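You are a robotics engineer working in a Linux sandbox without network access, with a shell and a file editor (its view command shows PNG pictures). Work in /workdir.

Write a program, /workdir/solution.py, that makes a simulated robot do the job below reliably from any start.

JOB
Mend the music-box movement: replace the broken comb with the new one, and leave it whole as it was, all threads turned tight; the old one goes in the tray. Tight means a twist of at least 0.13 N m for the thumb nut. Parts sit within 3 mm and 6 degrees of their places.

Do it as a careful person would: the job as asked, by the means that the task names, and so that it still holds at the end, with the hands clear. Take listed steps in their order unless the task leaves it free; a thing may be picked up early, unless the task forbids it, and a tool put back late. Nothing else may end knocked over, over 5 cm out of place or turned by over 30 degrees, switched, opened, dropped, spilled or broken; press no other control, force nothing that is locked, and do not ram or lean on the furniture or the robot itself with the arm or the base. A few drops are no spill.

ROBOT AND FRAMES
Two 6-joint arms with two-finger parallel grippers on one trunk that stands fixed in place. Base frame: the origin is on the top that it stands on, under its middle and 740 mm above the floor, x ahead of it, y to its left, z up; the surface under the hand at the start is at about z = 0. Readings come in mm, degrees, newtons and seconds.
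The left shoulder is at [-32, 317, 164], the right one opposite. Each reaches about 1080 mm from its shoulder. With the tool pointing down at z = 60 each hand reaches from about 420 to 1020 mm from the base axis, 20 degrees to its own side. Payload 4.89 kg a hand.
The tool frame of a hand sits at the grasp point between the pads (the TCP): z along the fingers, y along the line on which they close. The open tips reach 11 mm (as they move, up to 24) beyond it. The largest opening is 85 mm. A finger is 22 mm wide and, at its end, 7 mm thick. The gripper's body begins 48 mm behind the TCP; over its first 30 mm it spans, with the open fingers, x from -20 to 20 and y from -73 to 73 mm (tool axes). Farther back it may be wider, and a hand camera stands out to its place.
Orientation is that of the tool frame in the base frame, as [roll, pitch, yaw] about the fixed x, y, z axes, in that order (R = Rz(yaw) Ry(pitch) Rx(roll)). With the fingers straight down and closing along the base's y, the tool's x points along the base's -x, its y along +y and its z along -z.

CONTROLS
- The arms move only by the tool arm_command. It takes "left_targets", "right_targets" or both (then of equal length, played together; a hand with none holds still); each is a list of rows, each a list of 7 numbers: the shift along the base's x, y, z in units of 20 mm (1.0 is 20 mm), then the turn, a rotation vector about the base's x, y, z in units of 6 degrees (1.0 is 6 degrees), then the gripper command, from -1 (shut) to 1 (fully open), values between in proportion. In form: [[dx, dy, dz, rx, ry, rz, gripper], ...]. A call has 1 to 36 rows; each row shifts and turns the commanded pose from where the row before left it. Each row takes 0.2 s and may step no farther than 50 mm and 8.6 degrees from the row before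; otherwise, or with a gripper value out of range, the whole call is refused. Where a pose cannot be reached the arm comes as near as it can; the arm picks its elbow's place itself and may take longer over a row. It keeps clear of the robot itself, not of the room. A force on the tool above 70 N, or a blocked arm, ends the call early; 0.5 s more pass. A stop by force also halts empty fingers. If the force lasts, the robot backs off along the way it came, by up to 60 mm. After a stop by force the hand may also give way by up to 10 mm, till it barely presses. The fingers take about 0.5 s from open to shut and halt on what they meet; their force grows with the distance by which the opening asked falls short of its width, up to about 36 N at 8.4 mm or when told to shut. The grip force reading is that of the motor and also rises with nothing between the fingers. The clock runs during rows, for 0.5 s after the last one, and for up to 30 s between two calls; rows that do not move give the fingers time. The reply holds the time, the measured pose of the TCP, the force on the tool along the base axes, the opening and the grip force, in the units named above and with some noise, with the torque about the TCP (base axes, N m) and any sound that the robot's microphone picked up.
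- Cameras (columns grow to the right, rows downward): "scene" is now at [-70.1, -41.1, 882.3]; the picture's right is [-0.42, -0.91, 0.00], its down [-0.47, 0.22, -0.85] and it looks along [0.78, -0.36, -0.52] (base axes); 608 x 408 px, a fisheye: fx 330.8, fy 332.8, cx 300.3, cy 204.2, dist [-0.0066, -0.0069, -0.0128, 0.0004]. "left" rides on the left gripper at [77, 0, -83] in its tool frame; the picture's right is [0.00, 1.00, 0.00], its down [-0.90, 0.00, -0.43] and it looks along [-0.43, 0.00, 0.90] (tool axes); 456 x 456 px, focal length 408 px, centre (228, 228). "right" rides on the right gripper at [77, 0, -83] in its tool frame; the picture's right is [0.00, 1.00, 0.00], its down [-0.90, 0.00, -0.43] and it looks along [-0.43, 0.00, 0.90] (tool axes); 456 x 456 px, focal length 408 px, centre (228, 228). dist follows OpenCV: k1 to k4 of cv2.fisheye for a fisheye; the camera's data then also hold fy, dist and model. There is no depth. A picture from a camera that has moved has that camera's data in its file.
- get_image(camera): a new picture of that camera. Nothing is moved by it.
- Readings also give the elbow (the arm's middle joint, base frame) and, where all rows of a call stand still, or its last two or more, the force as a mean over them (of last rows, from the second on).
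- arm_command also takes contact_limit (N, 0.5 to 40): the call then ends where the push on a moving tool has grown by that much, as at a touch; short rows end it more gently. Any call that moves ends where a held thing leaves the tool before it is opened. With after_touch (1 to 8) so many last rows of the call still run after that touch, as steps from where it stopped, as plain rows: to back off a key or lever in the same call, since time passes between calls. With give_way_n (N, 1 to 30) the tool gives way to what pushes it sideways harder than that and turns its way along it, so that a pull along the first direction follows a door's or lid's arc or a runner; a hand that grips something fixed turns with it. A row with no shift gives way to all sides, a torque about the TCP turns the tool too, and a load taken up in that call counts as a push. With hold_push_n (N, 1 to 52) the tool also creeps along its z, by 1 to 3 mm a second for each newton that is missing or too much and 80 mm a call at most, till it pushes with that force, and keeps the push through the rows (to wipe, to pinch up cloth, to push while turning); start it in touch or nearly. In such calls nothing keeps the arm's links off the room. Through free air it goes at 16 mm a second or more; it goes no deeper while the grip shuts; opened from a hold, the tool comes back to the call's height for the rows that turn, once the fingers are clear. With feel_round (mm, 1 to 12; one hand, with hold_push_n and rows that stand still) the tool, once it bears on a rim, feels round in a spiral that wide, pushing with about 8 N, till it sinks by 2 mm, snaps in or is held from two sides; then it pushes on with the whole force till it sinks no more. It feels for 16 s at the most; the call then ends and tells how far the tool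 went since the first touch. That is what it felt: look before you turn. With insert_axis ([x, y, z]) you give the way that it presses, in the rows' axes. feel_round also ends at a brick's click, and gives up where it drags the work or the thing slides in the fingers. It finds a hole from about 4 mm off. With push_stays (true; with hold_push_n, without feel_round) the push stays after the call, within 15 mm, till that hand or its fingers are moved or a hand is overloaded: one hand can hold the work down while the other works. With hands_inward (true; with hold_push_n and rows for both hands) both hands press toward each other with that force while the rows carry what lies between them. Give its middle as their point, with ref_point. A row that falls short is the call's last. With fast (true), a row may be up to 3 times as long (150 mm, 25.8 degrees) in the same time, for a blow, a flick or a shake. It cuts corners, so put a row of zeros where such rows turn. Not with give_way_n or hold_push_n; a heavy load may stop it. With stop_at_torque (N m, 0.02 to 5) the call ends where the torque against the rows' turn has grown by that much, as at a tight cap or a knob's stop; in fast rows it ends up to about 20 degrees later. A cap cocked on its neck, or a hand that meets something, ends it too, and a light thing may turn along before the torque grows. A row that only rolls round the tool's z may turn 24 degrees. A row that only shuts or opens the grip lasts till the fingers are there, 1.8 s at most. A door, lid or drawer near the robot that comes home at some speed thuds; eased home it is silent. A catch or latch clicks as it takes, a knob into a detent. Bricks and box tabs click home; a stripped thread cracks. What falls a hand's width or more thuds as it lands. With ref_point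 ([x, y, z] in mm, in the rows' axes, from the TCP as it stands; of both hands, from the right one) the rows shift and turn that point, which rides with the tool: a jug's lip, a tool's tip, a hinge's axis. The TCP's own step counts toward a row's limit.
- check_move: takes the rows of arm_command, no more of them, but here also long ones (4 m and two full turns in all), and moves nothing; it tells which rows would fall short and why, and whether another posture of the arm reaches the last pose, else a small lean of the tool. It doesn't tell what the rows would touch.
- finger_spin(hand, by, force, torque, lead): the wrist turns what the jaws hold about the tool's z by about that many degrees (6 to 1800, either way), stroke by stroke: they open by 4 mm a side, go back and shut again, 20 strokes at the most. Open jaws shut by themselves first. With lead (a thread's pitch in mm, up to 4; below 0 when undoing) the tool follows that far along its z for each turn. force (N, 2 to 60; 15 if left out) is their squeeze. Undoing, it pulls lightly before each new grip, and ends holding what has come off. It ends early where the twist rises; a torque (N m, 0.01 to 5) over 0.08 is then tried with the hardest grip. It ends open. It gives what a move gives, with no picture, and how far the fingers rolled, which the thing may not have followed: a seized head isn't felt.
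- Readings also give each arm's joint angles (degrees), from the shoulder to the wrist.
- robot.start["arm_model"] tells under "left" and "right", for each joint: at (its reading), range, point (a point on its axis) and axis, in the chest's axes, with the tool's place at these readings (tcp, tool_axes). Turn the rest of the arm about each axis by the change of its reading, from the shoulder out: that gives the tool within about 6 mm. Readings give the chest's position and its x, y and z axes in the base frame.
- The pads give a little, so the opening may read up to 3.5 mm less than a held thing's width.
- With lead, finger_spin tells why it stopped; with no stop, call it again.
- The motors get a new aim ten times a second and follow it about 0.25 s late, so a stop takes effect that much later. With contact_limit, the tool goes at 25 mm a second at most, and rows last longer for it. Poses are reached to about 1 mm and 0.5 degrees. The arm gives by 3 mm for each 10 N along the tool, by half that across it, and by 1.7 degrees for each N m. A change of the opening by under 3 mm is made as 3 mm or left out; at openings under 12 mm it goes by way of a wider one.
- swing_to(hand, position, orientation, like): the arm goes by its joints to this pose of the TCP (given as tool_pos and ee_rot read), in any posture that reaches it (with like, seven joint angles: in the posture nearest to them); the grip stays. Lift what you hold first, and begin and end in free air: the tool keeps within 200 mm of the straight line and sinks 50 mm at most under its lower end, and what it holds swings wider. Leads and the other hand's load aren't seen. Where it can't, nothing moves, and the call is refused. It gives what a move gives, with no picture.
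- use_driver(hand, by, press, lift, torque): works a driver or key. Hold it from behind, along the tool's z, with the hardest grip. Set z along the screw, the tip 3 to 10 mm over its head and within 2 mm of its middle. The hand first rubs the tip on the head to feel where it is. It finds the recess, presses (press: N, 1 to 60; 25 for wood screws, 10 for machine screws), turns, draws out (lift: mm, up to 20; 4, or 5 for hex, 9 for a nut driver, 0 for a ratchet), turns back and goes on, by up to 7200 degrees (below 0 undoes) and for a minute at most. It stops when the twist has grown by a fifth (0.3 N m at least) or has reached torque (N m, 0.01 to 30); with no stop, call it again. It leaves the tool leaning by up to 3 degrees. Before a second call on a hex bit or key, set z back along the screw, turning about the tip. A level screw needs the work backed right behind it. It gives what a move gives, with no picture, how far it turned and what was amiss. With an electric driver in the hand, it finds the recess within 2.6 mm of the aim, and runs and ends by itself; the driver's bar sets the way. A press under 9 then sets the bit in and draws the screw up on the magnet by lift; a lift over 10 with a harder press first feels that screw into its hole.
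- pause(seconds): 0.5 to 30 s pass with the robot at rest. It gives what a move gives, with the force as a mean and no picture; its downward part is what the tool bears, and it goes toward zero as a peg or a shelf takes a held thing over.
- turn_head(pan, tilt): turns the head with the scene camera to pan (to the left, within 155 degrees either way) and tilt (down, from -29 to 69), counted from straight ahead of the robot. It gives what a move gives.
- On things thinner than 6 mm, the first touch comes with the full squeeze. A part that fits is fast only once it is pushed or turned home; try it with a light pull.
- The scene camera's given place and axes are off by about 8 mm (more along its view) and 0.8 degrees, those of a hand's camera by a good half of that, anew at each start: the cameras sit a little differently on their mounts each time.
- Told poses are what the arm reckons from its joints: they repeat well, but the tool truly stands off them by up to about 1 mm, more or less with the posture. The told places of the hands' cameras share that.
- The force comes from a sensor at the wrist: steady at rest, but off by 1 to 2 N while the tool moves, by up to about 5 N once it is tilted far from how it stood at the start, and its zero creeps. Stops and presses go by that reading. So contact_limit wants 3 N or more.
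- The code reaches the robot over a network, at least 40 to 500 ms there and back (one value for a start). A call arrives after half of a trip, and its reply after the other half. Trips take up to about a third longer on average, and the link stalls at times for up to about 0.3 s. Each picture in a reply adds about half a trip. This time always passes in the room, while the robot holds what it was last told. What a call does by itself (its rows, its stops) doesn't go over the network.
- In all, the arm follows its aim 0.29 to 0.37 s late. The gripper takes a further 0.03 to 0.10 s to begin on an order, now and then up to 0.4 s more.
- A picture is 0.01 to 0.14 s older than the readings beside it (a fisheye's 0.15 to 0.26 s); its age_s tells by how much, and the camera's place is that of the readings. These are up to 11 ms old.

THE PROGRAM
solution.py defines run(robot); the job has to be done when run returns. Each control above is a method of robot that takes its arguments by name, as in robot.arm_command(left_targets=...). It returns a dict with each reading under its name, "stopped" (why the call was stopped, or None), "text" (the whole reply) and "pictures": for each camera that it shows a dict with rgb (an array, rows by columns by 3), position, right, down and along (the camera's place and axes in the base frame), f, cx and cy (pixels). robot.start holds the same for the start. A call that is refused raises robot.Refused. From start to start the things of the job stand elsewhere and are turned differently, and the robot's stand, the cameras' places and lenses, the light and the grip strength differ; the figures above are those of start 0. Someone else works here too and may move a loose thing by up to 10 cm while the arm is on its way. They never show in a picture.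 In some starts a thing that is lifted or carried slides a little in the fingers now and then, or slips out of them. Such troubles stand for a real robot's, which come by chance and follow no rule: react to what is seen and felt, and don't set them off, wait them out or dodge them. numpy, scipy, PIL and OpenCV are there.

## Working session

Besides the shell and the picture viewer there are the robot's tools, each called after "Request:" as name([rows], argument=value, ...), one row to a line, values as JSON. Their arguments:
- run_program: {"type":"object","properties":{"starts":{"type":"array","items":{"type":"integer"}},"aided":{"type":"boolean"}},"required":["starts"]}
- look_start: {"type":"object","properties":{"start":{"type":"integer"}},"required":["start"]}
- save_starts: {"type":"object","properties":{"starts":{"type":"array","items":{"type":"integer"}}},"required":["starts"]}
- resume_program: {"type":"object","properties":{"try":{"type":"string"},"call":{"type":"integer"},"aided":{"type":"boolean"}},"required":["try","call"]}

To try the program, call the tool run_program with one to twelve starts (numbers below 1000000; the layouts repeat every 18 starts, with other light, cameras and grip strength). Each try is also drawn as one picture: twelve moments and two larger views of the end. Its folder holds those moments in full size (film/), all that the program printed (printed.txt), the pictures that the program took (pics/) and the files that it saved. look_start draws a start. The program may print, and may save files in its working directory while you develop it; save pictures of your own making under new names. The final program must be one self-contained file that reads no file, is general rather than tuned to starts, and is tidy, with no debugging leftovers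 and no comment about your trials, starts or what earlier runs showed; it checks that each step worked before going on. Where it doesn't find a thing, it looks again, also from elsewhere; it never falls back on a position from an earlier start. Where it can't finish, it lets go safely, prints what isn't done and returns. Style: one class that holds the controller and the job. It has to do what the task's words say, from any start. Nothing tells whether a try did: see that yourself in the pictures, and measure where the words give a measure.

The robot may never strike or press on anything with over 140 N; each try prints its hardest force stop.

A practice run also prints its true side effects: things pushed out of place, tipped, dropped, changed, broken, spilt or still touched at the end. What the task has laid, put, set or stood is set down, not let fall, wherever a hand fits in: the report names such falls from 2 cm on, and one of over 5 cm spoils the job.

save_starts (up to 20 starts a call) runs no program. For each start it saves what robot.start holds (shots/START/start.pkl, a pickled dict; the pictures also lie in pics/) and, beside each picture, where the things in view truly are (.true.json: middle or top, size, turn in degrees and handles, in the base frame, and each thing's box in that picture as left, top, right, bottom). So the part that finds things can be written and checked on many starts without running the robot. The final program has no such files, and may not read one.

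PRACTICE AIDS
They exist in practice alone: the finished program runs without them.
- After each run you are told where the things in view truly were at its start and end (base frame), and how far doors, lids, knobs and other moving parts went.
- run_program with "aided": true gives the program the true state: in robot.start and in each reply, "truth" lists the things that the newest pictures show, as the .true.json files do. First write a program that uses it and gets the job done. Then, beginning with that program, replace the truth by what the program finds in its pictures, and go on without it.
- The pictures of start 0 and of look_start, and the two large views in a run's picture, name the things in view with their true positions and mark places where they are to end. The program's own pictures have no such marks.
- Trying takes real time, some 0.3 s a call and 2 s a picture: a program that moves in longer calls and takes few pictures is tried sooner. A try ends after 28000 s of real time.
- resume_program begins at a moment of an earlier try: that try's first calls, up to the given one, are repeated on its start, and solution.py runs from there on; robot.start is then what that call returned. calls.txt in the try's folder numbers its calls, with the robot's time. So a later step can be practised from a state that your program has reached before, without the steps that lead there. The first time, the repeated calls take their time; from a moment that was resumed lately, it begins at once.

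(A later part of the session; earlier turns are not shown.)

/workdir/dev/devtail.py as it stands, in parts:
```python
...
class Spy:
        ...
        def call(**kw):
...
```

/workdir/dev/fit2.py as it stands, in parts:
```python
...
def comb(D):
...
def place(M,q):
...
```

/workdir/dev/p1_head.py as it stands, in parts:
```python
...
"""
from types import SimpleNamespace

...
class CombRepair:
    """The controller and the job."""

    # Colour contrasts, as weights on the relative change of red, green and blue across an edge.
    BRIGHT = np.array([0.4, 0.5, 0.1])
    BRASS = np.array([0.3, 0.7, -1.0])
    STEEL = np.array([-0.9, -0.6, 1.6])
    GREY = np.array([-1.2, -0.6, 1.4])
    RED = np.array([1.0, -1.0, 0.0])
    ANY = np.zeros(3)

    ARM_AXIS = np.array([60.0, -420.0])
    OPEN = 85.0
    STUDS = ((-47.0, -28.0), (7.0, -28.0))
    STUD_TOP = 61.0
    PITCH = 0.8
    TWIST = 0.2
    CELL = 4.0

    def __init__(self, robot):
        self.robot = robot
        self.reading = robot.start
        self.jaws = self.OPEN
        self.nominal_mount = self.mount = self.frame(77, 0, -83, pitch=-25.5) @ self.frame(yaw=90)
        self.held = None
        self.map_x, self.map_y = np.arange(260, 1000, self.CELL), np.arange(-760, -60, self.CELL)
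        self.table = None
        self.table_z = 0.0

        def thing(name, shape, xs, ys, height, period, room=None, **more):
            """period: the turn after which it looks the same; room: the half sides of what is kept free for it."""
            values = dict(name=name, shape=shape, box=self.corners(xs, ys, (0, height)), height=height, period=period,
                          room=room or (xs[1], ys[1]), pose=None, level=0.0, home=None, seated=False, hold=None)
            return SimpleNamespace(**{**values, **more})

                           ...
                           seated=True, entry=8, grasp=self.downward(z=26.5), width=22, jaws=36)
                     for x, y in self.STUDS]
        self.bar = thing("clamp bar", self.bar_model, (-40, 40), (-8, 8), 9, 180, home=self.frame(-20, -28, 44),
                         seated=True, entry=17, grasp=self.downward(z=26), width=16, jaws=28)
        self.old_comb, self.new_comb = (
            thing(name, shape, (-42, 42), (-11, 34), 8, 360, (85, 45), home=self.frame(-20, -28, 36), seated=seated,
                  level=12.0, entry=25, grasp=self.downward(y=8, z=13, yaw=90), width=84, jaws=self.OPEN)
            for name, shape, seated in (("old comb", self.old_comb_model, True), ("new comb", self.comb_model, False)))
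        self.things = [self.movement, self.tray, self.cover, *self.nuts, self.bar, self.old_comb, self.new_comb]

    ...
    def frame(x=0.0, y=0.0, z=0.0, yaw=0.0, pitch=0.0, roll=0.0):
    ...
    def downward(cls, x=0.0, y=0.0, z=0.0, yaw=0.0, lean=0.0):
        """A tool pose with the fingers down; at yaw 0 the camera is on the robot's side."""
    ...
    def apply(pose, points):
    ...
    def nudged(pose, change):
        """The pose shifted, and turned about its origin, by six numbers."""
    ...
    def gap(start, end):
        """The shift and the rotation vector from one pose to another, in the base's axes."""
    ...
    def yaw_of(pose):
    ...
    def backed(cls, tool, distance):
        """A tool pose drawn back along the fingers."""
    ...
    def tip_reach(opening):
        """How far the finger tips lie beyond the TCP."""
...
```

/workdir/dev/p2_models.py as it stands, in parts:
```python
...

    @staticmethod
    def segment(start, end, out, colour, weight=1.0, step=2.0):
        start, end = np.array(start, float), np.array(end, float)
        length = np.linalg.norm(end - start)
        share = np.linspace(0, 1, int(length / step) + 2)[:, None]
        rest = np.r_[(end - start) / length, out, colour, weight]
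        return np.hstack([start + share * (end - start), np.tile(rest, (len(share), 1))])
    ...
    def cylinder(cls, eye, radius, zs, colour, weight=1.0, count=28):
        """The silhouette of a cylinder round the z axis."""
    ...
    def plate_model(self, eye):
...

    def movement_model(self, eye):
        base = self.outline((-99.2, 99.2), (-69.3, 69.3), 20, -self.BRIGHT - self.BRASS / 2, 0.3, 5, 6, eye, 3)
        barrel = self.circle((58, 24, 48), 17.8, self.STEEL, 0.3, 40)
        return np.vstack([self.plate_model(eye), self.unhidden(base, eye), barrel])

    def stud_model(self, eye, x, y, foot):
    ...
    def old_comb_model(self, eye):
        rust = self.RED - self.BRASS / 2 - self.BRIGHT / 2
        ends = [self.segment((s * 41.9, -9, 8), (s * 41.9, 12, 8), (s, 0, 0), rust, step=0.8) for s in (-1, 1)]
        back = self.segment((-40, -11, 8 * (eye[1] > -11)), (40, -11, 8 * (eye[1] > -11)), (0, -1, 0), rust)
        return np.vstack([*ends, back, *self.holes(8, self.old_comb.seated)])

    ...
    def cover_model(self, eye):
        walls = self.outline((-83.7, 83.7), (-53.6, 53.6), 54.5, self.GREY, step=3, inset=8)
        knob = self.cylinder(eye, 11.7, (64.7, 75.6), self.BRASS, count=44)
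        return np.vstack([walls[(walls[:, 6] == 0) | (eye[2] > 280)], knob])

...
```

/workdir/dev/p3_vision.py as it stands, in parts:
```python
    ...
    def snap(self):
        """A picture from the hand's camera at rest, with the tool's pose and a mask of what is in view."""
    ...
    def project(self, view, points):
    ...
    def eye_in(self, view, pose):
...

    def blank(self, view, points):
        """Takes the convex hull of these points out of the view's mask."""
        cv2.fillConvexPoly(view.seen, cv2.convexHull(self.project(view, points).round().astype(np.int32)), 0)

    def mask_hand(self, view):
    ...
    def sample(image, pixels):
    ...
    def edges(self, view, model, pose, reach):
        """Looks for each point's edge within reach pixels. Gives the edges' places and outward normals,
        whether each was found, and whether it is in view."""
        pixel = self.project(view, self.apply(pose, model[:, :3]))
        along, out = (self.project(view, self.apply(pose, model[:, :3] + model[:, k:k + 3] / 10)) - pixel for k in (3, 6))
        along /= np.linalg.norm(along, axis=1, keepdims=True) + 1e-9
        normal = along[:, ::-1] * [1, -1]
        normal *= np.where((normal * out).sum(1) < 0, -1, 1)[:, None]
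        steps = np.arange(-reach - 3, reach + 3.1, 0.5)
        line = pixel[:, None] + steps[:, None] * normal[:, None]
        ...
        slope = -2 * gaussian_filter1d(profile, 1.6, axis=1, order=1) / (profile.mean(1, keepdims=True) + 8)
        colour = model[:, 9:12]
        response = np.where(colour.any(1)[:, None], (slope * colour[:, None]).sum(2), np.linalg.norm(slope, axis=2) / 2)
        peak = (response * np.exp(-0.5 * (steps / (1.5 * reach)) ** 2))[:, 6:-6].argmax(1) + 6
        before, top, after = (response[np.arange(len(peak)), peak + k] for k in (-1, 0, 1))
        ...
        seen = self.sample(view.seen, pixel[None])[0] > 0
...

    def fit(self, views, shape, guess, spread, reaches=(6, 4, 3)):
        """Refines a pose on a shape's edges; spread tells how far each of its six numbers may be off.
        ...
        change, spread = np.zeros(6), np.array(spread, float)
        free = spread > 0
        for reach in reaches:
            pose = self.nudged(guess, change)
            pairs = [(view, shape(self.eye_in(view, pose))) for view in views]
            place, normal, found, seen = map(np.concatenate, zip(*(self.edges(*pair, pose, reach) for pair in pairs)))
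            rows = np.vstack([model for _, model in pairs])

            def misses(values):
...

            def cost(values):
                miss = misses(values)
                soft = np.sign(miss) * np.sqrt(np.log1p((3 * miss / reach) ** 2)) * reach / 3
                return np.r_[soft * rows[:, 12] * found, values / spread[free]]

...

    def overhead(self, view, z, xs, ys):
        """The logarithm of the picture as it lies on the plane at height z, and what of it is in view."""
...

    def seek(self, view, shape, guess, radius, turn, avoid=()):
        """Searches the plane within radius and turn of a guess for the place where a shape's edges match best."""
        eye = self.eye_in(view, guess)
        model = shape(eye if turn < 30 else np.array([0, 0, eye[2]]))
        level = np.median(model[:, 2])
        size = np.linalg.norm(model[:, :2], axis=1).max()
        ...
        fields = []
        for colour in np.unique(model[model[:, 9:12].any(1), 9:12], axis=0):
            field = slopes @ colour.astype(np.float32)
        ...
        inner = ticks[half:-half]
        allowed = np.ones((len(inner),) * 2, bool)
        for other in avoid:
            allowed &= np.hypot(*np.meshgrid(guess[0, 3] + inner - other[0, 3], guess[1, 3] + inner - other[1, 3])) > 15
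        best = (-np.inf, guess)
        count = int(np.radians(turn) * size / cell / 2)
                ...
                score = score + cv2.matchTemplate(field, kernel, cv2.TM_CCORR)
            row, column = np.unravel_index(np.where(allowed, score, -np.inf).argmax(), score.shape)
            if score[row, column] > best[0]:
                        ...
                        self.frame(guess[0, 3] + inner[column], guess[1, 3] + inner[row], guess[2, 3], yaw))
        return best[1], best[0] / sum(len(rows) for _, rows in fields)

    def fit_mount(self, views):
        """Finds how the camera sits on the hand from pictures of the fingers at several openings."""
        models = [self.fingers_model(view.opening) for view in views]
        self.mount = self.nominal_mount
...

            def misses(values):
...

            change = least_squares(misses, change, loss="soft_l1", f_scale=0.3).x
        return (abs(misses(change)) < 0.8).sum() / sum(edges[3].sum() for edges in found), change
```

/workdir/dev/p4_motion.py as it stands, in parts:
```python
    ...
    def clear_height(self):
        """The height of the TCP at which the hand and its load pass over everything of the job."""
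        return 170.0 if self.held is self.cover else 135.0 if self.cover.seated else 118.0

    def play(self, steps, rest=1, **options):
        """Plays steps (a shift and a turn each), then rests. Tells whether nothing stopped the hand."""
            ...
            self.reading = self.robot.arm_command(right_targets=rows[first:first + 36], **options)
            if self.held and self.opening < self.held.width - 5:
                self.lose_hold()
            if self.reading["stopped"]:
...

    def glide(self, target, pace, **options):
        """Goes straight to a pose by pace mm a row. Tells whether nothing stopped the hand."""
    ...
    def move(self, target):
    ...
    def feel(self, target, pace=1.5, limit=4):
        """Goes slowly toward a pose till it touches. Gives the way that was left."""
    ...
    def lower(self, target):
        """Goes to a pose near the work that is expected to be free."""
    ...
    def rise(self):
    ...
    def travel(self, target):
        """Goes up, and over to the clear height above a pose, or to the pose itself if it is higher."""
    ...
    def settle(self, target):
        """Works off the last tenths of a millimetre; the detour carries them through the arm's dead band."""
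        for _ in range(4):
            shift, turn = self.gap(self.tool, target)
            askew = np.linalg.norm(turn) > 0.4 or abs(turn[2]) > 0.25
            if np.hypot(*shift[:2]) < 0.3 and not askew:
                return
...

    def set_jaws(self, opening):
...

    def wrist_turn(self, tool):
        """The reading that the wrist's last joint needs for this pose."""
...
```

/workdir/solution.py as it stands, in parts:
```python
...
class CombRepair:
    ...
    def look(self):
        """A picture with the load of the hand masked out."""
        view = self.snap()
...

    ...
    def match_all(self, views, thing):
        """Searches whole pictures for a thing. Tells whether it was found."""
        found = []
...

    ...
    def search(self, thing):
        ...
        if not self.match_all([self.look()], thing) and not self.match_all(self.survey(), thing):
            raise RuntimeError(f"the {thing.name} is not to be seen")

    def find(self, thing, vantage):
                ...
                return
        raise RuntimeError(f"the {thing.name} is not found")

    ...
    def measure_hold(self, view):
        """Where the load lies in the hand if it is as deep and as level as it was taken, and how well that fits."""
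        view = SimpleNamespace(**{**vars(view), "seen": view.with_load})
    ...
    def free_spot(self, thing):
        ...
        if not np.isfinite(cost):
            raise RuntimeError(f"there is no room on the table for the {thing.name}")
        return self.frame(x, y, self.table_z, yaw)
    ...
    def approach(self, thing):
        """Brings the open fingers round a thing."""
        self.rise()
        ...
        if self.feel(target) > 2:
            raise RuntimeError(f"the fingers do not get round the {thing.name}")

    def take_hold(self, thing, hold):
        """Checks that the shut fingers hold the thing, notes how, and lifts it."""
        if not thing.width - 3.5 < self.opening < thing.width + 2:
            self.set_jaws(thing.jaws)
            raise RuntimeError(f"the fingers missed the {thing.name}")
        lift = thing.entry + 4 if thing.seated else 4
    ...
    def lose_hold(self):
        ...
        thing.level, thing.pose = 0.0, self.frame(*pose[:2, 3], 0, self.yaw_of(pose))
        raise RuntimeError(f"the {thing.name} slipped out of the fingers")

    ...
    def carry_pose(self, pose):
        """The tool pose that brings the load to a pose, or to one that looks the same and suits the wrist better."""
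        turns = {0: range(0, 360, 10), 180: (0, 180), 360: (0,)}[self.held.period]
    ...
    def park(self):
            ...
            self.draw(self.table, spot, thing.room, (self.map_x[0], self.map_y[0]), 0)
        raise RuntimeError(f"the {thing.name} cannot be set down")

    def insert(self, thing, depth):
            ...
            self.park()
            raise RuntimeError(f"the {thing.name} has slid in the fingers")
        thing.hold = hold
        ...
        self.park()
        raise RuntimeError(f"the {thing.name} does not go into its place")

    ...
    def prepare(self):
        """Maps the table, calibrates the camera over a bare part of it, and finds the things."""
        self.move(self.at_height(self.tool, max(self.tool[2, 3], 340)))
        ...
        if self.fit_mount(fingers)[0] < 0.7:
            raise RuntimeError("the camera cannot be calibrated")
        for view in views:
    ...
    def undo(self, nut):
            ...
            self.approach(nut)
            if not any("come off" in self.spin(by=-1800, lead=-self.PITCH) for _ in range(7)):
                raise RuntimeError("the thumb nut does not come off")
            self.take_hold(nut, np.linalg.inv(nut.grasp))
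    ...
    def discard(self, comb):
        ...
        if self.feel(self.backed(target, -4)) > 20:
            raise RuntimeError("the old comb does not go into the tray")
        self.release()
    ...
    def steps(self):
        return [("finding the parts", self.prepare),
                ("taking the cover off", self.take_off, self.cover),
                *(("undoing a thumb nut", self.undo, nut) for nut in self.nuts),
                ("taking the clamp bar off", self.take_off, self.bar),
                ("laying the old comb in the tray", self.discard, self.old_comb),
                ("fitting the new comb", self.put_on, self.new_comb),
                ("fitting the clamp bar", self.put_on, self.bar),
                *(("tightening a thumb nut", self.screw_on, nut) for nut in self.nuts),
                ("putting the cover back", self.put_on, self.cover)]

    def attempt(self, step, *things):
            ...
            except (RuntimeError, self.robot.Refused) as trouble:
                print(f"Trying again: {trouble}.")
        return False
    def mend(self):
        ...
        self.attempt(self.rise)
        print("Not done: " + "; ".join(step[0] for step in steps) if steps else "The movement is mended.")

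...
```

View /workdir/pics/a.png

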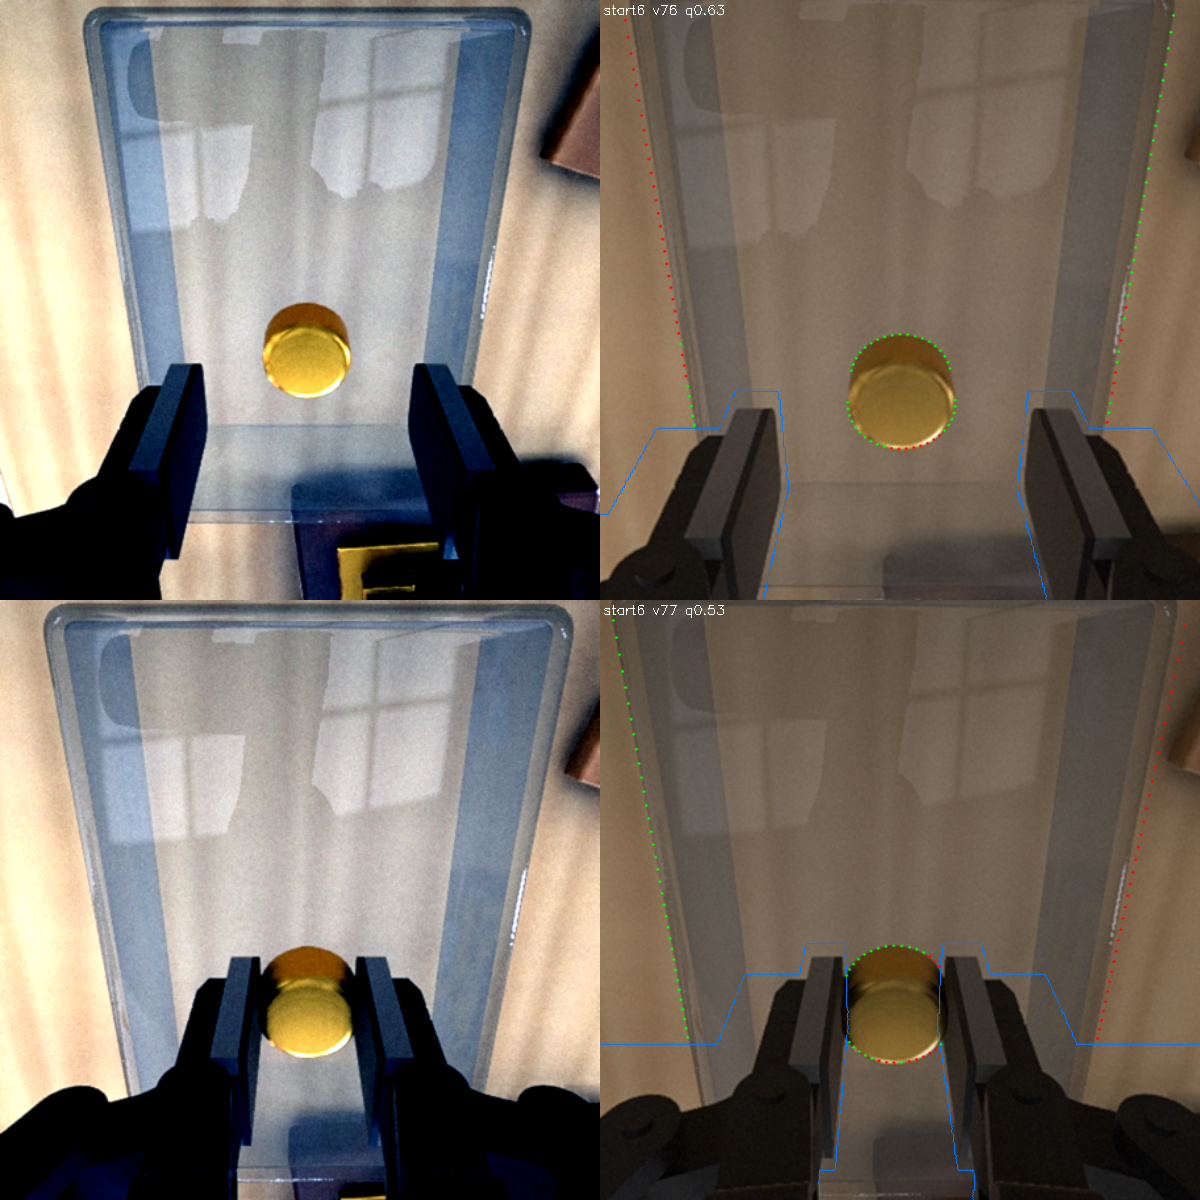

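```bash
cd /workdir/dev && python3 - <<'E'
s=open('p2_models.py').read()
s=s.replace("(s * 41.9, -9, 8), (s * 41.9, 12, 8)","(s * 41.5, -9, 8), (s * 41.5, 12, 8)").replace("self.cylinder(eye, 11.7, (64.7, 75.6)","self.cylinder(eye, 11.6, (65.2, 76.2)").replace("(-83.7, 83.7), (-53.6, 53.6), 54.5","(-83.5, 83.5), (-53.5, 53.5), 54.5")
s=s.replace('''    def movement_model(self, eye):
        base =''','''    def movement_model(self, eye):
        """From near by, the plate alone: the rounded edges of the base are less exact."""
        if eye[2] < 290:
            return self.plate_model(eye)
        base =''')
open('p2_models.py','w').write(s)

s=open('p3_vision.py').read()
s=s.replace('''        free = spread > 0
        for reach in reaches:
''','''        free = spread > 0
        tolerance = 0.7 + 0.45 * views[0].f / np.linalg.norm(self.eye_in(views[0], guess))
        for reach in reaches:
''')
s=s.replace('''                miss = misses(values)
                soft = np.sign(miss) * np.sqrt(np.log1p((3 * miss / reach) ** 2)) * reach / 3
''','''                miss, scale = misses(values), max(reach / 3, 0.8 * tolerance)
                soft = np.sign(miss) * np.sqrt(np.log1p((miss / scale) ** 2)) * scale
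''')
s=s.replace('''        pose = self.nudged(guess, change)
        agree = found & (abs(miss) < 0.7 + 0.45 * views[0].f / np.linalg.norm(self.eye_in(views[0], pose)))
''','''        pose, agree = self.nudged(guess, change), found & (abs(miss) < tolerance)
''')
s=s.replace("def seek(self, view, shape, guess, radius, turn, avoid=()):","def seek(self, view, shape, guess, radius, turn):")
s=s.replace('''        eye = self.eye_in(view, guess)
        model = shape(eye if turn < 30 else np.array([0, 0, eye[2]]))
''','''        eye = self.eye_in(view, guess) * [0, 0, 1]
        model = shape(eye)
''')
s=s.replace("for colour in np.unique(model[model[:, 9:12].any(1), 9:12], axis=0):","for colour in np.unique(model[:, 9:12], axis=0):")
s=s.replace('''        allowed = np.ones((len(inner),) * 2, bool)
        for other in avoid:
            allowed &= np.hypot(*np.meshgrid(guess[0, 3] + inner - other[0, 3], guess[1, 3] + inner - other[1, 3])) > 15
''','')
s=s.replace("np.unravel_index(np.where(allowed, score, -np.inf).argmax(), score.shape)","np.unravel_index(score.argmax(), score.shape)")
s=s.replace("        return best[1], best[0] / sum(len(rows) for _, rows in fields)\n","        return best[1]\n")
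s=s.replace('''        colour = model[:, 9:12]
        response = np.where(colour.any(1)[:, None], (slope * colour[:, None]).sum(2), np.linalg.norm(slope, axis=2) / 2)
''','''        response = (slope * model[:, None, 9:12]).sum(2)
''')
s=s.replace('''    def blank(self, view, points):''','''    def ground(self, view, pixel, z):
        """The point at height z that a pixel shows."""
        camera = view.tool @ self.mount
        sight = camera[:3, :3] @ np.r_[(pixel - view.centre) / view.f, 1]
        return camera[:3, 3] + sight * (z - camera[2, 3]) / sight[2]

    def blank(self, view, points):''')
s=s.replace("        return (abs(misses(change)) < 0.8).sum() / sum(edges[3].sum() for edges in found), change\n","        return (abs(misses(change)[:-4]) < 0.8).sum() / sum(edges[3].sum() for edges in found)\n")
s=s.replace('''"""Finds how the camera sits on the hand from pictures of the fingers at several openings."""''','''"""Finds how the camera sits on the hand from pictures of the fingers at several openings.
        Gives the share of their edges that agree."""''')
open('p3_vision.py','w').write(s)

s=open('p1_head.py').read()
s=s.replace("    ANY = np.zeros(3)\n","")
a=s.index("        self.table = None"); b=s.index("        self.things = [")
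s=s[:a]+'''        self.heights = None
        self.wood = None
        self.table_levels = [0.0]

        def thing(name, shape, xs, ys, height, period, room=None, **more):
            """period: the turn after which it looks the same; room: the half sides of what is kept free for it."""
            values = dict(name=name, shape=shape, box=self.corners(xs, ys, (0, height)), height=height, period=period,
                          room=room or (xs[1], ys[1]), levels=(0,), pose=None, lost=False, home=None, seated=False)
            return SimpleNamespace(**{**values, **more})

        def part(*looks, home, slack, entry, rests, grasp, width, jaws, seated=True, **more):
            """home: its place on the movement, with slack all round; entry: how far over it the guides begin;
            rests: between which heights over it a hand is stopped that has put the part on;
            grasp: the tool's pose on it; width, jaws: the opening when it is held and when it is let go."""
            return thing(*looks, home=self.frame(*home), slack=slack, entry=entry, rests=rests, width=width, jaws=jaws,
                         grasp=self.downward(*grasp), seated=seated, hold=None, **more)

        self.movement = thing("movement", self.movement_model, (-100, 100), (-70, 70), 69, 360)
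        self.tray = thing("tray", self.tray_model, (-63, 63), (-46, 46), 22, 180)
        self.cover = part("dust cover", self.cover_model, (-85, 85), (-55, 55), 78, 180, home=(0, 0, 22), slack=3.2,
                          entry=4, rests=(-3, 2.3), grasp=(0, 0, 85.5), width=24, jaws=50)
        self.nuts = [part("thumb nut", self.nut_model, (-11, 11), (-11, 11), 16, 0, home=(x, y, 53), slack=1.2,
                          entry=8, rests=(2.5, 6.5), grasp=(0, 0, 26.5), width=22, jaws=36, turned=0)
                     for x, y in self.STUDS]
        self.bar = part("clamp bar", self.bar_model, (-40, 40), (-8, 8), 9, 180, home=(-20, -28, 44), slack=2,
                        entry=17, rests=(-3, 10), grasp=(0, 0, 26), width=16, jaws=28)
        self.old_comb, self.new_comb = (
            part(name, shape, (-42, 42), (-11, 34), 8, 360, (75, 36), home=(-20, -28, 36), slack=2, entry=25,
                 rests=(-3, 18), grasp=(0, 8, 13, 90), width=84, jaws=self.OPEN, seated=seated, levels=(0, 12))
            for name, shape, seated in (("old comb", self.old_comb_model, True), ("new comb", self.comb_model, False)))
'''+s[b:]
s=s.replace('''    @staticmethod
    def at_height''','''    @staticmethod
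    def tilt_of(pose):
        return np.degrees(np.arccos(np.clip(pose[2, 2], -1, 1)))

    @staticmethod
    def at_height''')
open('p1_head.py','w').write(s)

s=open('p4_motion.py').read()
s=s.replace("        return 170.0 if self.held is self.cover else 135.0 if self.cover.seated else 118.0\n",
"        if self.held is self.cover or self.cover.pose is None:\n            return 170.0\n        return max(118.0, self.cover.pose[2, 3] + 113)\n")
s=s.replace('''            if self.held and self.opening < self.held.width - 5:
''','''            if self.held and (self.opening < self.held.width - 5 or "left the tool" in str(self.reading["stopped"])):
''')
s=s.replace('''        for _ in range(4):
            shift, turn = self.gap(self.tool, target)
            askew = np.linalg.norm(turn) > 0.4 or abs(turn[2]) > 0.25
            if np.hypot(*shift[:2]) < 0.3 and not askew:''','''        for _ in range(3):
            shift, turn = self.gap(self.tool, target)
            askew = np.linalg.norm(turn) > 0.6 or abs(turn[2]) > 0.35
            if np.hypot(*shift[:2]) < 0.45 and not askew:''')
open('p4_motion.py','w').write(s)
E
cat > p5_find.py <<'E'
    # ---------------------------------------------------------------- finding things

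    @property
    def table_z(self):
        """The table's height as the arm reckons it."""
        return np.median(self.table_levels)

    def look(self):
        """A picture with the load of the hand masked out."""
        view = self.snap()
        view.with_load = view.seen.copy()
        if self.held:
            box = self.corners((-12, 12), (-12, 12), (62, 78)) if self.held is self.cover else self.held.box * 1.05
            self.blank(view, self.apply(view.tool @ self.held.hold, box))
        return view

    def survey_poses(self, y):
        return [self.downward(454, y, 392, lean=25.5), self.downward(674, y, 392, lean=25.5),
                self.downward(740, y + 20, 340)]

    def survey(self, poses):
        views = []
        for pose in poses:
            self.travel(pose)
            views.append(self.look())
        return views

    def brass_spots(self, view):
        """The middle pixels of the patches of brass that are about as large as a thumb nut."""
        image = np.log(cv2.GaussianBlur(view.rgb, (0, 0), 1) + 8)
        brass = (view.seen > 0) & ((image - self.wood) @ [0, 1, -1] > 0.25)
        _, _, stats, middles = cv2.connectedComponentsWithStats(brass.astype(np.uint8))
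        areas = stats[:, cv2.CC_STAT_AREA] * ((view.tool @ self.mount)[2, 3] / view.f) ** 2
        return middles[(areas > 150) & (areas < 1000)]

    def guesses(self, view, thing):
        """Rough poses of a thing in a picture: on the table and, if it has been handled, on the movement."""
        middle, radius = self.ground(view, view.centre, 0), 0.6 * (view.tool @ self.mount)[2, 3]
        areas = [(middle, level, radius) for level in thing.levels]
        if thing.home is not None and thing.hold is not None:
            areas += [(self.movement.pose[:3, 3], level, 100) for level in (24, 40, 55)]
            yield self.movement.pose @ thing.home
        for centre, level, radius in areas:
            yield self.seek(view, thing.shape, self.frame(*centre[:2], self.table_z + level), radius, thing.period / 2)
        if thing.period == 0:
            for pixel, level, (tilt, middle) in product(self.brass_spots(view), (0, 22), self.NUT_RESTS):
                for yaw in range(0, 360, 45) if tilt % 180 else (0,):
                    point = self.ground(view, pixel, self.table_z + level + middle)
                    yield self.frame(*point, yaw, tilt) @ self.frame(z=-10)

    def match(self, views, thing):
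        """Searches whole pictures for a thing. Tells whether it was found."""
        for view, nut in product(views, self.nuts):
            if thing.period == 0 and nut is not thing:
                self.blank(view, self.apply(nut.pose, nut.box))
        found = [self.fit(views, thing.shape, guess, (5, 5, 0, 0, 0, 15), (8, 5, 3))
                 for view in views for guess in self.guesses(view, thing)]
        found.sort(key=lambda item: -item[1])
        if thing.home is not None and thing.hold is not None:
            askew = [self.fit(views, thing.shape, pose, (5, 5, 5, 10, 10, 10), (16, 10, 6, 4, 3))
                     for pose, _ in found[:8] if pose[2, 3] > 8]
            found += [(pose, quality - 0.1) for pose, quality in askew]
        pose, quality = max(found, key=lambda item: item[1])
        if quality > self.SURE:
            self.update(thing, pose)
        return quality > self.SURE

    def update(self, thing, pose):
        thing.pose = pose
        if thing is self.movement:
            for part in self.things:
                if part.seated:
                    part.pose = pose @ part.home

    def search(self, thing):
        """Looks for a thing round the place where it was, then everywhere; for a part, once more from near by."""
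        rounds = [self.survey_poses(y) for y in (-400, -330, -480)]
        if thing.pose is not None:
            x, y = np.clip(thing.pose[:2, 3], (420, -540), (720, -340))
            rounds.insert(0, [self.downward(x + ahead, y, 290, lean=25.5) for ahead in (-30, 70)])
        for poses in rounds:
            if not self.match(self.survey(poses), thing):
                continue
            if thing.home is not None:
                x, y, z = self.apply(thing.pose, thing.box).mean(0)
                near = [self.downward(x + ahead, y, z + 3.5 * thing.room[0] ** 0.8 + 95) for ahead in (-35, 25)]
                if not self.match(self.survey(near), thing):
                    continue
                thing.seated = thing.period > 0 and self.at_home(thing, thing.pose)
            thing.lost = False
            return
        raise RuntimeError(f"the {thing.name} is not to be seen")

    def at_home(self, thing, pose):
        offset = np.linalg.inv(self.movement.pose @ thing.home) @ pose
        turn = thing.period and (self.yaw_of(offset) + thing.period / 2) % thing.period - thing.period / 2
        return np.linalg.norm(offset[:3, 3]) < thing.slack and max(abs(turn), self.tilt_of(offset)) < 3

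    def lies_free(self, thing):
        return thing.pose[2, 3] < 15 and (self.tilt_of(thing.pose) < 3 or thing.period == 0)

    def refine(self, view, thing, reaches=(6, 4, 3)):
        """Measures a thing's pose in a near picture. Tells whether it is there, and else marks it as lost."""
        shape, spread = thing.shape, (5, 5, 0, 0, 0, 5)
        if thing is self.movement:
            pose, quality = self.fit([view], shape, thing.pose, (5, 5, 2, 0, 0, 5), reaches)
            if quality > 0.85:
                self.table_levels.append(pose[2, 3])
            thing.pose = self.at_height(thing.pose, self.table_z)
            bare = [stud for stud, nut in zip(self.STUDS, self.nuts) if not nut.seated]

            def shape(eye):
                studs = [self.stud_model(eye, *stud, 53 if self.bar.seated else 44) for stud in bare]
                return np.vstack([self.plate_model(eye), *studs])

        pose, quality = self.fit([view], shape, thing.pose, spread, reaches)
        thing.lost = quality < self.SURE
        if not thing.lost:
            self.update(thing, pose)
        return not thing.lost

    def find(self, thing, vantage):
        """Measures a thing from above the tool pose that vantage() gives, and follows it if it was moved."""
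        for _ in range(3):
            if thing.lost:
                self.search(thing)
            self.travel(vantage())
            if self.refine(self.look(), thing, (12, 7, 4, 3)):
                return
        raise RuntimeError(f"the {thing.name} is not found")

    def measure_hold(self, view):
        """Where the load lies in the hand if it is as deep and as level as it was taken, and how well that fits."""
        view = SimpleNamespace(**{**vars(view), "seen": view.with_load})
        pose, quality = self.fit([view], self.held.shape, view.tool @ self.held.hold, (2, 2, 0, 0, 0, 2))
        return np.linalg.inv(view.tool) @ pose, quality

    def tray_is_filled(self):
        """Whether a comb's worth of the tray's floor is not red."""
        self.find(self.tray, lambda: self.backed(self.reaching(self.tray.pose[:3, 3]), 150))
        view = self.look()
        points = self.apply(self.tray.pose, self.corners(range(-54, 55, 2), range(-36, 37, 2), [18]))
        pixels = self.project(view, points)[None]
        red = np.log(self.sample(view.rgb, pixels) + 8) @ [1, -2, 1]
        red = red[self.sample(view.seen, pixels) > 0]
        return 0.15 < (red < np.percentile(red, 80) - 0.35).mean()

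    # ---------------------------------------------------------------- room on the table

    def map_table(self, views):
        """Notes the table's colour, and which cells of the map are bare; the others count as high."""
        maps = [self.overhead(view, 0, self.map_x, self.map_y) for view in views]
        maps = [(image, cv2.erode(seen.astype(np.uint8), np.ones((9, 9))) > 0) for image, seen in maps]
        self.wood = np.median(np.vstack([image[seen] for image, seen in maps]), axis=0)
        hues = [cv2.medianBlur(image[..., 0] - image[..., 2], 3) for image, _ in maps]
        wood = np.median(np.concatenate([hue[seen] for hue, (_, seen) in zip(hues, maps)]))
        other = np.any([seen & (abs(hue - wood - 0.03) > 0.1) for hue, (_, seen) in zip(hues, maps)], axis=0)
        self.heights = np.where(np.any([seen for _, seen in maps], axis=0) & ~other, 0, 255).astype(np.uint8)

    def cells(self, points):
        return ((points[..., :2] - (self.map_x[0], self.map_y[0])) / self.CELL).round().astype(np.int32)

    def footprint(self, pose, half_sides):
        corners = self.cells(self.apply(pose, self.corners(*((-half, half) for half in half_sides), [0])))
        return cv2.fillConvexPoly(np.zeros_like(self.heights), cv2.convexHull(corners), 1) > 0

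    def obstacles(self, thing):
        """How high the other things stand on each cell of the map."""
        heights = self.heights.copy()
        for other in self.things:
            if other is not thing and other.pose is not None and not other.seated:
                cells = self.footprint(other.pose, other.room)
                heights[cells] = np.maximum(heights[cells], min(255, int(other.pose[2, 3]) + other.height))
        return heights

    def free_spot(self, thing, room):
        """A pose on the table for a thing, near the movement and with space for the hand all round its room."""
        space = cv2.distanceTransform((self.obstacles(thing) == 0).astype(np.uint8), cv2.DIST_L2, 5) * self.CELL
        x, y = np.meshgrid(self.map_x, self.map_y)
        near = self.apply(self.movement.pose, thing.home[:3, 3]) if self.movement.pose is not None else (550, -400)
        reach = np.hypot(x - self.ARM_AXIS[0], y - self.ARM_AXIS[1])
        cost = (np.hypot(x - near[0], y - near[1]) + 20 * np.maximum(0, abs(reach - 560) - 240)
                + 8 * np.maximum(0, -28 - self.shoulder_turn(x, y)))
        wanted = 25 if max(room) > 50 else 45
        options = []
        for yaw in (0, 30, -30, 60, -60, 90) if room[0] != room[1] else (0,):
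            shape = self.footprint(self.frame(self.map_x[30], self.map_y[30], 0, yaw), room)[:61, :61]
            clearance = cv2.erode(space, shape.astype(np.uint8), borderValue=0)
            costs = np.where(clearance < 4, np.inf, cost + np.maximum(0, wanted - clearance) ** 2 + abs(yaw) / 3)
            cell = costs.argmin()
            options.append((costs.flat[cell], x.flat[cell], y.flat[cell], yaw))
        cost, x, y, yaw = min(options)
        if not np.isfinite(cost):
            raise RuntimeError(f"there is no room on the table for the {thing.name}")
        return self.frame(x, y, self.table_z, yaw)

    def roomiest(self, tools, thing):
        """Of several tool poses at a thing, the first that the wrist can take and that leaves the hand most room."""
        heights = cv2.dilate(self.obstacles(thing), np.ones((3, 3)))
        half, tip = thing.jaws / 2, self.tip_reach(thing.jaws)
        hand = np.vstack([self.corners((-11, 0, 11), (-half - 7, half + 7), [tip]),
                          self.corners((-11, 11), (-half - 20, half + 20), [tip - 20]),
                          self.corners((-20, 20), (-70, 70), [-45]), self.corners((65, 100), (-22, 22), [-60])])

        def cost(tool):
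            points = self.apply(tool, hand)
            column, row = np.clip(self.cells(points), 0, np.subtract(heights.shape[::-1], 1)).T
            return (heights[row, column] > points[:, 2] + 3).sum() + 100 * (abs(self.wrist_turn(tool)) > 163)

        return min(tools, key=cost)

E
python3 - <<'E'
s=open('/workdir/dev/p4_motion.py').read()
a=s.index("    def wrist_turn")
s=s[:a]+'''    def shoulder_turn(self, x, y):
        """The reading of the arm's first joint with the fingers down at this place."""
        x, y = x - self.ARM_AXIS[0], y - self.ARM_AXIS[1]
        return np.degrees(np.arctan2(y, x) - np.arcsin(np.minimum(1, 133 / np.hypot(x, y))))

    def wrist_turn(self, tool):
        """The reading that the wrist's last joint needs for this pose."""
        return self.shoulder_turn(*tool[:2, 3]) - self.yaw_of(tool)

    def reaching(self, point, yaw=0.0):
        """A tool pose at a point with the fingers down, or leaning outward as far as the distance calls for."""
        x, y = point[:2] - self.ARM_AXIS
        bearing, lean = np.degrees(np.arctan2(y, x)), np.clip((np.hypot(x, y) - 875) / 4.5, 0, 35)
        return self.frame(*point, bearing, -lean) @ self.downward(yaw=yaw - bearing)

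'''
open('/workdir/dev/p4_motion.py','w').write(s)
s=open('/workdir/dev/p1_head.py').read()
s=s.replace("from types import","from itertools import product\nfrom types import")
s=s.replace("    CELL = 4.0\n","    NUT_RESTS = ((0, 10), (56, 11.3), (90, 11), (180, 6))  # the tilts at which a nut can lie, and its middle's height\n    CELL = 4.0\n    SURE = 0.58\n")
open('/workdir/dev/p1_head.py','w').write(s)
E
cat > p6_job.py <<'E'
    # ---------------------------------------------------------------- handling

    def grasp_pose(self, thing):
        """The tool pose for taking a thing."""
        tilt = self.tilt_of(thing.pose)
        if thing.period or thing.seated:
            if tilt > 40:
                raise RuntimeError(f"the {thing.name} lies so that it cannot be taken")
            tools = [thing.pose @ thing.grasp @ self.frame(yaw=turn) for turn in (0, 180)]
            if thing.period == 180:
                tools.sort(key=lambda tool: abs(self.yaw_of(tool) - 5))
            return tools[0] if thing.seated and abs(self.wrist_turn(tools[0])) < 163 else self.roomiest(tools, thing)
        if tilt < 30:
            turns = np.array([0, 30, -30, 60, -60, 90, -90]) - self.yaw_of(thing.pose)
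            return self.roomiest([thing.pose @ self.frame(yaw=turn) @ thing.grasp for turn in turns], thing)
        head = self.apply(thing.pose, (0, 0, 11))
        toward = np.degrees(np.arctan2(thing.pose[1, 2], thing.pose[0, 2])) if tilt < 150 else 180
        return self.roomiest([self.downward(*head, toward + 180, -np.clip(tilt - 55, 0, 25)) @ self.frame(3, 0, -20.5),
                              self.downward(*head, toward) @ self.frame(z=-19)], thing)

    def approach(self, thing):
        """Brings the open fingers round a thing."""
        self.rise()
        self.jaws = thing.jaws
        host = self.movement if thing.seated else thing
        self.find(host, lambda: self.grasp_pose(thing))
        target = self.grasp_pose(thing)
        top = self.apply(np.linalg.inv(target) @ thing.pose, thing.box)[:, 2].min()
        entry = self.tip_reach(thing.jaws) - top + 2.5
        self.lower(self.backed(target, entry + 8))
        view = self.look()
        if not self.refine(view, host):
            raise RuntimeError(f"the {host.name} is not where it was")
        if thing.seated:
            pose, quality = self.fit([view], thing.shape, thing.pose, (1, 1, 0, 0, 0, thing.period > 0))
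            if quality > self.SURE and self.at_home(thing, pose):
                thing.pose = pose
        target = self.grasp_pose(thing)
        self.lower(self.backed(target, entry))
        if thing.jaws - thing.width < 4:
            self.settle(self.backed(target, entry))
        if self.feel(target) > (2 if thing.seated else 3.5):
            raise RuntimeError(f"the fingers do not get round the {thing.name}")

    def spin(self, nut, **options):
        """Turns a nut for one call. Gives why that stopped."""
        self.reading = self.robot.finger_spin(hand="right", force=30, **options)
        self.jaws = min(self.opening, self.OPEN)
        nut.turned += self.reading["fingers rolled"]
        why = self.reading["stopped"] or ""
        if "nothing" in why:
            nut.seated, nut.lost = False, True
            raise RuntimeError("the thumb nut is not between the fingers")
        return why

    def unscrew(self, nut):
        if not any("come off" in self.spin(nut, by=-1800, lead=-self.PITCH) for _ in range(7)):
            raise RuntimeError("the thumb nut does not come off")
        self.take_hold(nut, np.linalg.inv(nut.grasp))

    def take_hold(self, thing, hold):
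        """Checks that the shut fingers hold the thing, notes how, and lifts it."""
        if not thing.width - 3.5 < self.opening < thing.width + 2:
            thing.lost = not thing.seated
            self.set_jaws(thing.jaws)
            raise RuntimeError(f"the fingers missed the {thing.name}")
        self.held, self.jaws, thing.hold = thing, 0.0, hold
        thing.hold, thing.seated = self.measure_hold(self.look())[0], False
        self.glide(self.nudged(self.tool, [0, 0, thing.entry + 4, 0, 0, 0]), 3)

    def pick(self, thing):
        if self.held is thing:
            return
        self.approach(thing)
        if thing.seated and thing.period == 0:
            self.unscrew(thing)
        else:
            self.set_jaws(0.0)
            self.take_hold(thing, np.linalg.inv(self.tool) @ thing.pose)

    def release(self):
        thing, self.held = self.held, None
        thing.pose = self.tool @ thing.hold
        self.set_jaws(thing.jaws)

    def lose_hold(self):
        thing = self.held
        thing.lost = True
        self.release()
        raise RuntimeError(f"the {thing.name} slipped out of the fingers")

    def withdraw(self):
        self.glide(self.backed(self.tool, 25), 4)

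    def carry_pose(self, pose):
        """The tool pose that brings the load to a pose, or to one that looks the same and suits the wrist better."""
        turns = {0: range(0, 360, 10), 180: (0, 180), 360: (0,)}[self.held.period]
        tools = [pose @ self.frame(yaw=turn) @ np.linalg.inv(self.held.hold) for turn in turns]
        wanted = self.yaw_of(pose) + 90 * (self.held.period == 0 and pose[2, 3] > 40)
        return min(tools, key=lambda tool: abs(self.yaw_of(tool) - wanted))

    def touch_down(self, tool, level):
        """Lowers the load in this attitude of the tool until it rests. Gives how far over level that was."""
        lowest = self.apply(tool @ self.held.hold, self.held.box)[:, 2].min()
        z = tool[2, 3] + level - lowest
        self.travel(self.at_height(tool, max(self.clear_height, z + 40)))
        if self.glide(self.at_height(tool, z + 12), 5, contact_limit=4):
            self.feel(self.at_height(tool, z - 8))
        return self.tool[2, 3] - z

    def park(self):
        """Sets the load down where it lay, or else on a free spot of the table."""
        thing, last = self.held, np.inf
        spot = thing.pose if self.lies_free(thing) else self.free_spot(thing, thing.room)
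        for _ in range(4):
            early = self.touch_down(self.carry_pose(spot), spot[2, 3])
            # A load that has slid down touches early, but by as much at any spot.
            if early < 7 or abs(early - last) < 1.5:
                self.release()
                thing.pose = self.frame(*thing.pose[:2, 3], spot[2, 3], self.yaw_of(thing.pose))
                self.withdraw()
                if not self.refine(self.look(), thing, (12, 7, 4, 3)):
                    raise RuntimeError(f"the {thing.name} does not stand where it was put")
                return
            self.heights[self.footprint(spot, thing.room)] |= 1
            spot, last = self.free_spot(thing, thing.room), early
        raise RuntimeError(f"the {thing.name} cannot be set down")

    def stand_up(self, nut):
        """Pitches the held nut toward upright and sets it down; if its head points the wrong way, turns it first."""
        spot = self.free_spot(nut, (80, 45))
        if nut.hold[0, 2] > -0.3:
            tool = spot @ self.downward(x=-35, lean=55)
        else:
            tool = self.downward(*spot[:3, 3], -140)
        self.touch_down(tool, self.table_z)
        self.release()
        nut.lost = True
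        self.withdraw()

    def insert(self, thing):
        """Brings the load over its place on the movement and lowers it onto its guides."""
        def seat():
            return self.carry_pose(self.movement.pose @ thing.home)

        def sinks_in():
            left = self.feel(self.at_height(self.tool, target[2, 3] - 3)) - 3
            return thing.rests[0] < left < thing.rests[1]

        self.find(self.movement, seat)
        self.lower(self.backed(seat(), thing.entry + 26))
        view = self.look()
        hold, quality = self.measure_hold(view)
        if quality < 0.4 or np.linalg.norm(self.gap(thing.hold, hold)[0]) > 0.4 + thing.slack / 6:
            self.park()
            raise RuntimeError(f"the {thing.name} has slid in the fingers")
        thing.hold = hold
        if not self.refine(view, self.movement, (4, 3)):
            raise RuntimeError("the movement is not where it was")
        target = seat()
        self.lower(self.backed(target, thing.entry + 4))
        self.settle(self.backed(target, thing.entry + 4))
        if not sinks_in():
            self.play([], rest=2, hold_push_n=6, feel_round=3)
            if not sinks_in():
                self.park()
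                raise RuntimeError(f"the {thing.name} does not go into its place")

    # ---------------------------------------------------------------- the job's steps

    def prepare(self):
        """Maps the table, calibrates the camera over a bare part of it, and finds the things."""
        self.move(self.at_height(self.tool, max(self.tool[2, 3], 340)))
        self.move(self.downward(450, -420, 340))
        views = self.survey(self.survey_poses(-400))
        self.map_table(views)
        x, y = self.free_spot(self.cover, self.cover.room)[:2, 3]
        self.travel(self.downward(x - 15, y, 45))
        self.lower(self.downward(x - 15, y, 45))
        fingers = []
        for opening in (30, 60, self.OPEN):
            self.set_jaws(opening)
            fingers.append(self.snap())
        if self.fit_mount(fingers) < 0.7:
            raise RuntimeError("the camera cannot be calibrated")
        for view in views:
            self.mask_hand(view)
        self.map_table(views)
        for thing in (self.movement, self.new_comb, self.tray):
            if not self.match(views, thing):
                self.search(thing)
            fringe = self.footprint(thing.pose, np.add(thing.room, 30))
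            self.heights[fringe] = np.minimum(self.heights[fringe], 1)

    def take_off(self, thing):
        if thing.lost:
            self.search(thing)
        if self.held or not self.lies_free(thing):
            self.pick(thing)
            if thing.hold[2, 2] > -0.85:
                self.stand_up(thing)
                self.search(thing)
            else:
                self.park()

    def tray_pose(self):
        """The tool pose that holds the comb lengthwise over the tray's middle."""
        tools = [self.tray.pose @ self.frame(yaw=turn) @ self.frame(0, -11.5, 4) @ np.linalg.inv(self.held.hold)
                 for turn in (0, 180)]
        tool = min(tools, key=lambda tool: abs(self.yaw_of(tool) - 60))
        leaning = self.reaching(tool[:3, 3], self.yaw_of(tool))
        leaning[:2, 3] += 15 * leaning[:2, 2]
        leaning[2, 3] += self.table_z + 4 - self.apply(leaning @ self.held.hold, self.held.box)[:, 2].min()
        return leaning

    def discard(self, comb):
        if comb.lost and self.tray_is_filled():
            return
        self.pick(comb)
        self.find(self.tray, self.tray_pose)
        target = self.tray_pose()
        self.lower(self.backed(target, 30))
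        if self.feel(self.backed(target, -4)) > 20:
            raise RuntimeError("the old comb does not go into the tray")
        self.release()
        self.withdraw()
        comb.lost = not self.tray_is_filled()
        if comb.lost:
            raise RuntimeError("the old comb is not in the tray")

    def put_on(self, thing):
        if thing.lost:
            self.search(thing)
        if thing.seated:
            return
        self.pick(thing)
        self.insert(thing)
        self.release()
        self.withdraw()
        thing.seated = True
        view = self.look()
        self.refine(view, self.movement)
        pose, quality = self.fit([view], thing.shape, self.movement.pose @ thing.home, (2, 2, 0, 0, 0, 2))
        if quality < self.SURE or not self.at_home(thing, pose):
            thing.seated, thing.lost = False, True
            raise RuntimeError(f"the {thing.name} does not sit in its place")

    def screw_on(self, nut):
        if nut.seated:
            self.approach(nut)
        else:
            self.pick(nut)
            if nut.hold[2, 2] > -0.85:
                self.stand_up(nut)
                raise RuntimeError("the thumb nut had fallen over")
            self.insert(nut)
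            self.held, nut.seated, nut.turned = None, True, 0
        tight = any("torque" in self.spin(nut, by=1800, lead=self.PITCH, torque=self.TWIST) for _ in range(5))
        if not tight or nut.turned < 1400:
            nut.pose = self.movement.pose @ nut.home
            self.unscrew(nut)
            self.park()
            raise RuntimeError("the thumb nut does not run down its thread")
        self.set_jaws(nut.jaws)
        self.withdraw()

    def steps(self):
        return [("finding the parts", self.prepare),
                ("taking the cover off", self.take_off, self.cover),
                *(("undoing a thumb nut", self.take_off, nut) for nut in self.nuts),
                ("taking the clamp bar off", self.take_off, self.bar),
                ("laying the old comb in the tray", self.discard, self.old_comb),
                ("fitting the new comb", self.put_on, self.new_comb),
                ("fitting the clamp bar", self.put_on, self.bar),
                *(("tightening a thumb nut", self.screw_on, nut) for nut in self.nuts),
                ("putting the cover back", self.put_on, self.cover)]

    def attempt(self, step, *things):
        for _ in range(8):
            try:
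                step(*things)
                return True
            except (RuntimeError, self.robot.Refused) as trouble:
                print(f"Trying again: {trouble}.")
        return False

    def mend(self):
        steps = self.steps()
        while steps and self.attempt(*steps[0][1:]):
            steps.pop(0)
        self.attempt(lambda: self.held and self.park())
        self.attempt(self.rise)
        print("Not done: " + "; ".join(step[0] for step in steps) if steps else "The movement is mended.")


E
grep -h 'fingers rolled' ../runs/012_start{0,2,3,4,5,6,7,8}/log.txt | awk '{printf "%s%s ", $3, ($0~/stopped/?"|\n":"")}' | awk '{s=0; for(i=1;i<=NF;i++) s+=$i; printf "%d ", s}'; grep -h "stopped: " ../runs/012_start*/log.txt | sed 's/.*stopped: //' | sort | uniq -c
```

```text
-2270 -2270 2183 -2260 -2270 2451 2183 -2311 -2310 2170 2166 -2280 -2291 2176 2171 -2171 -2340 2129 2144 -2301 -2301 2166 2179 -2321 -2311 2159 2392 -2291 -2300 2422 2412 0      22 it has come off its thread and is still held
      1 the grip shut on nothing
     16 the twist at the wrist rose to the torque asked for
```

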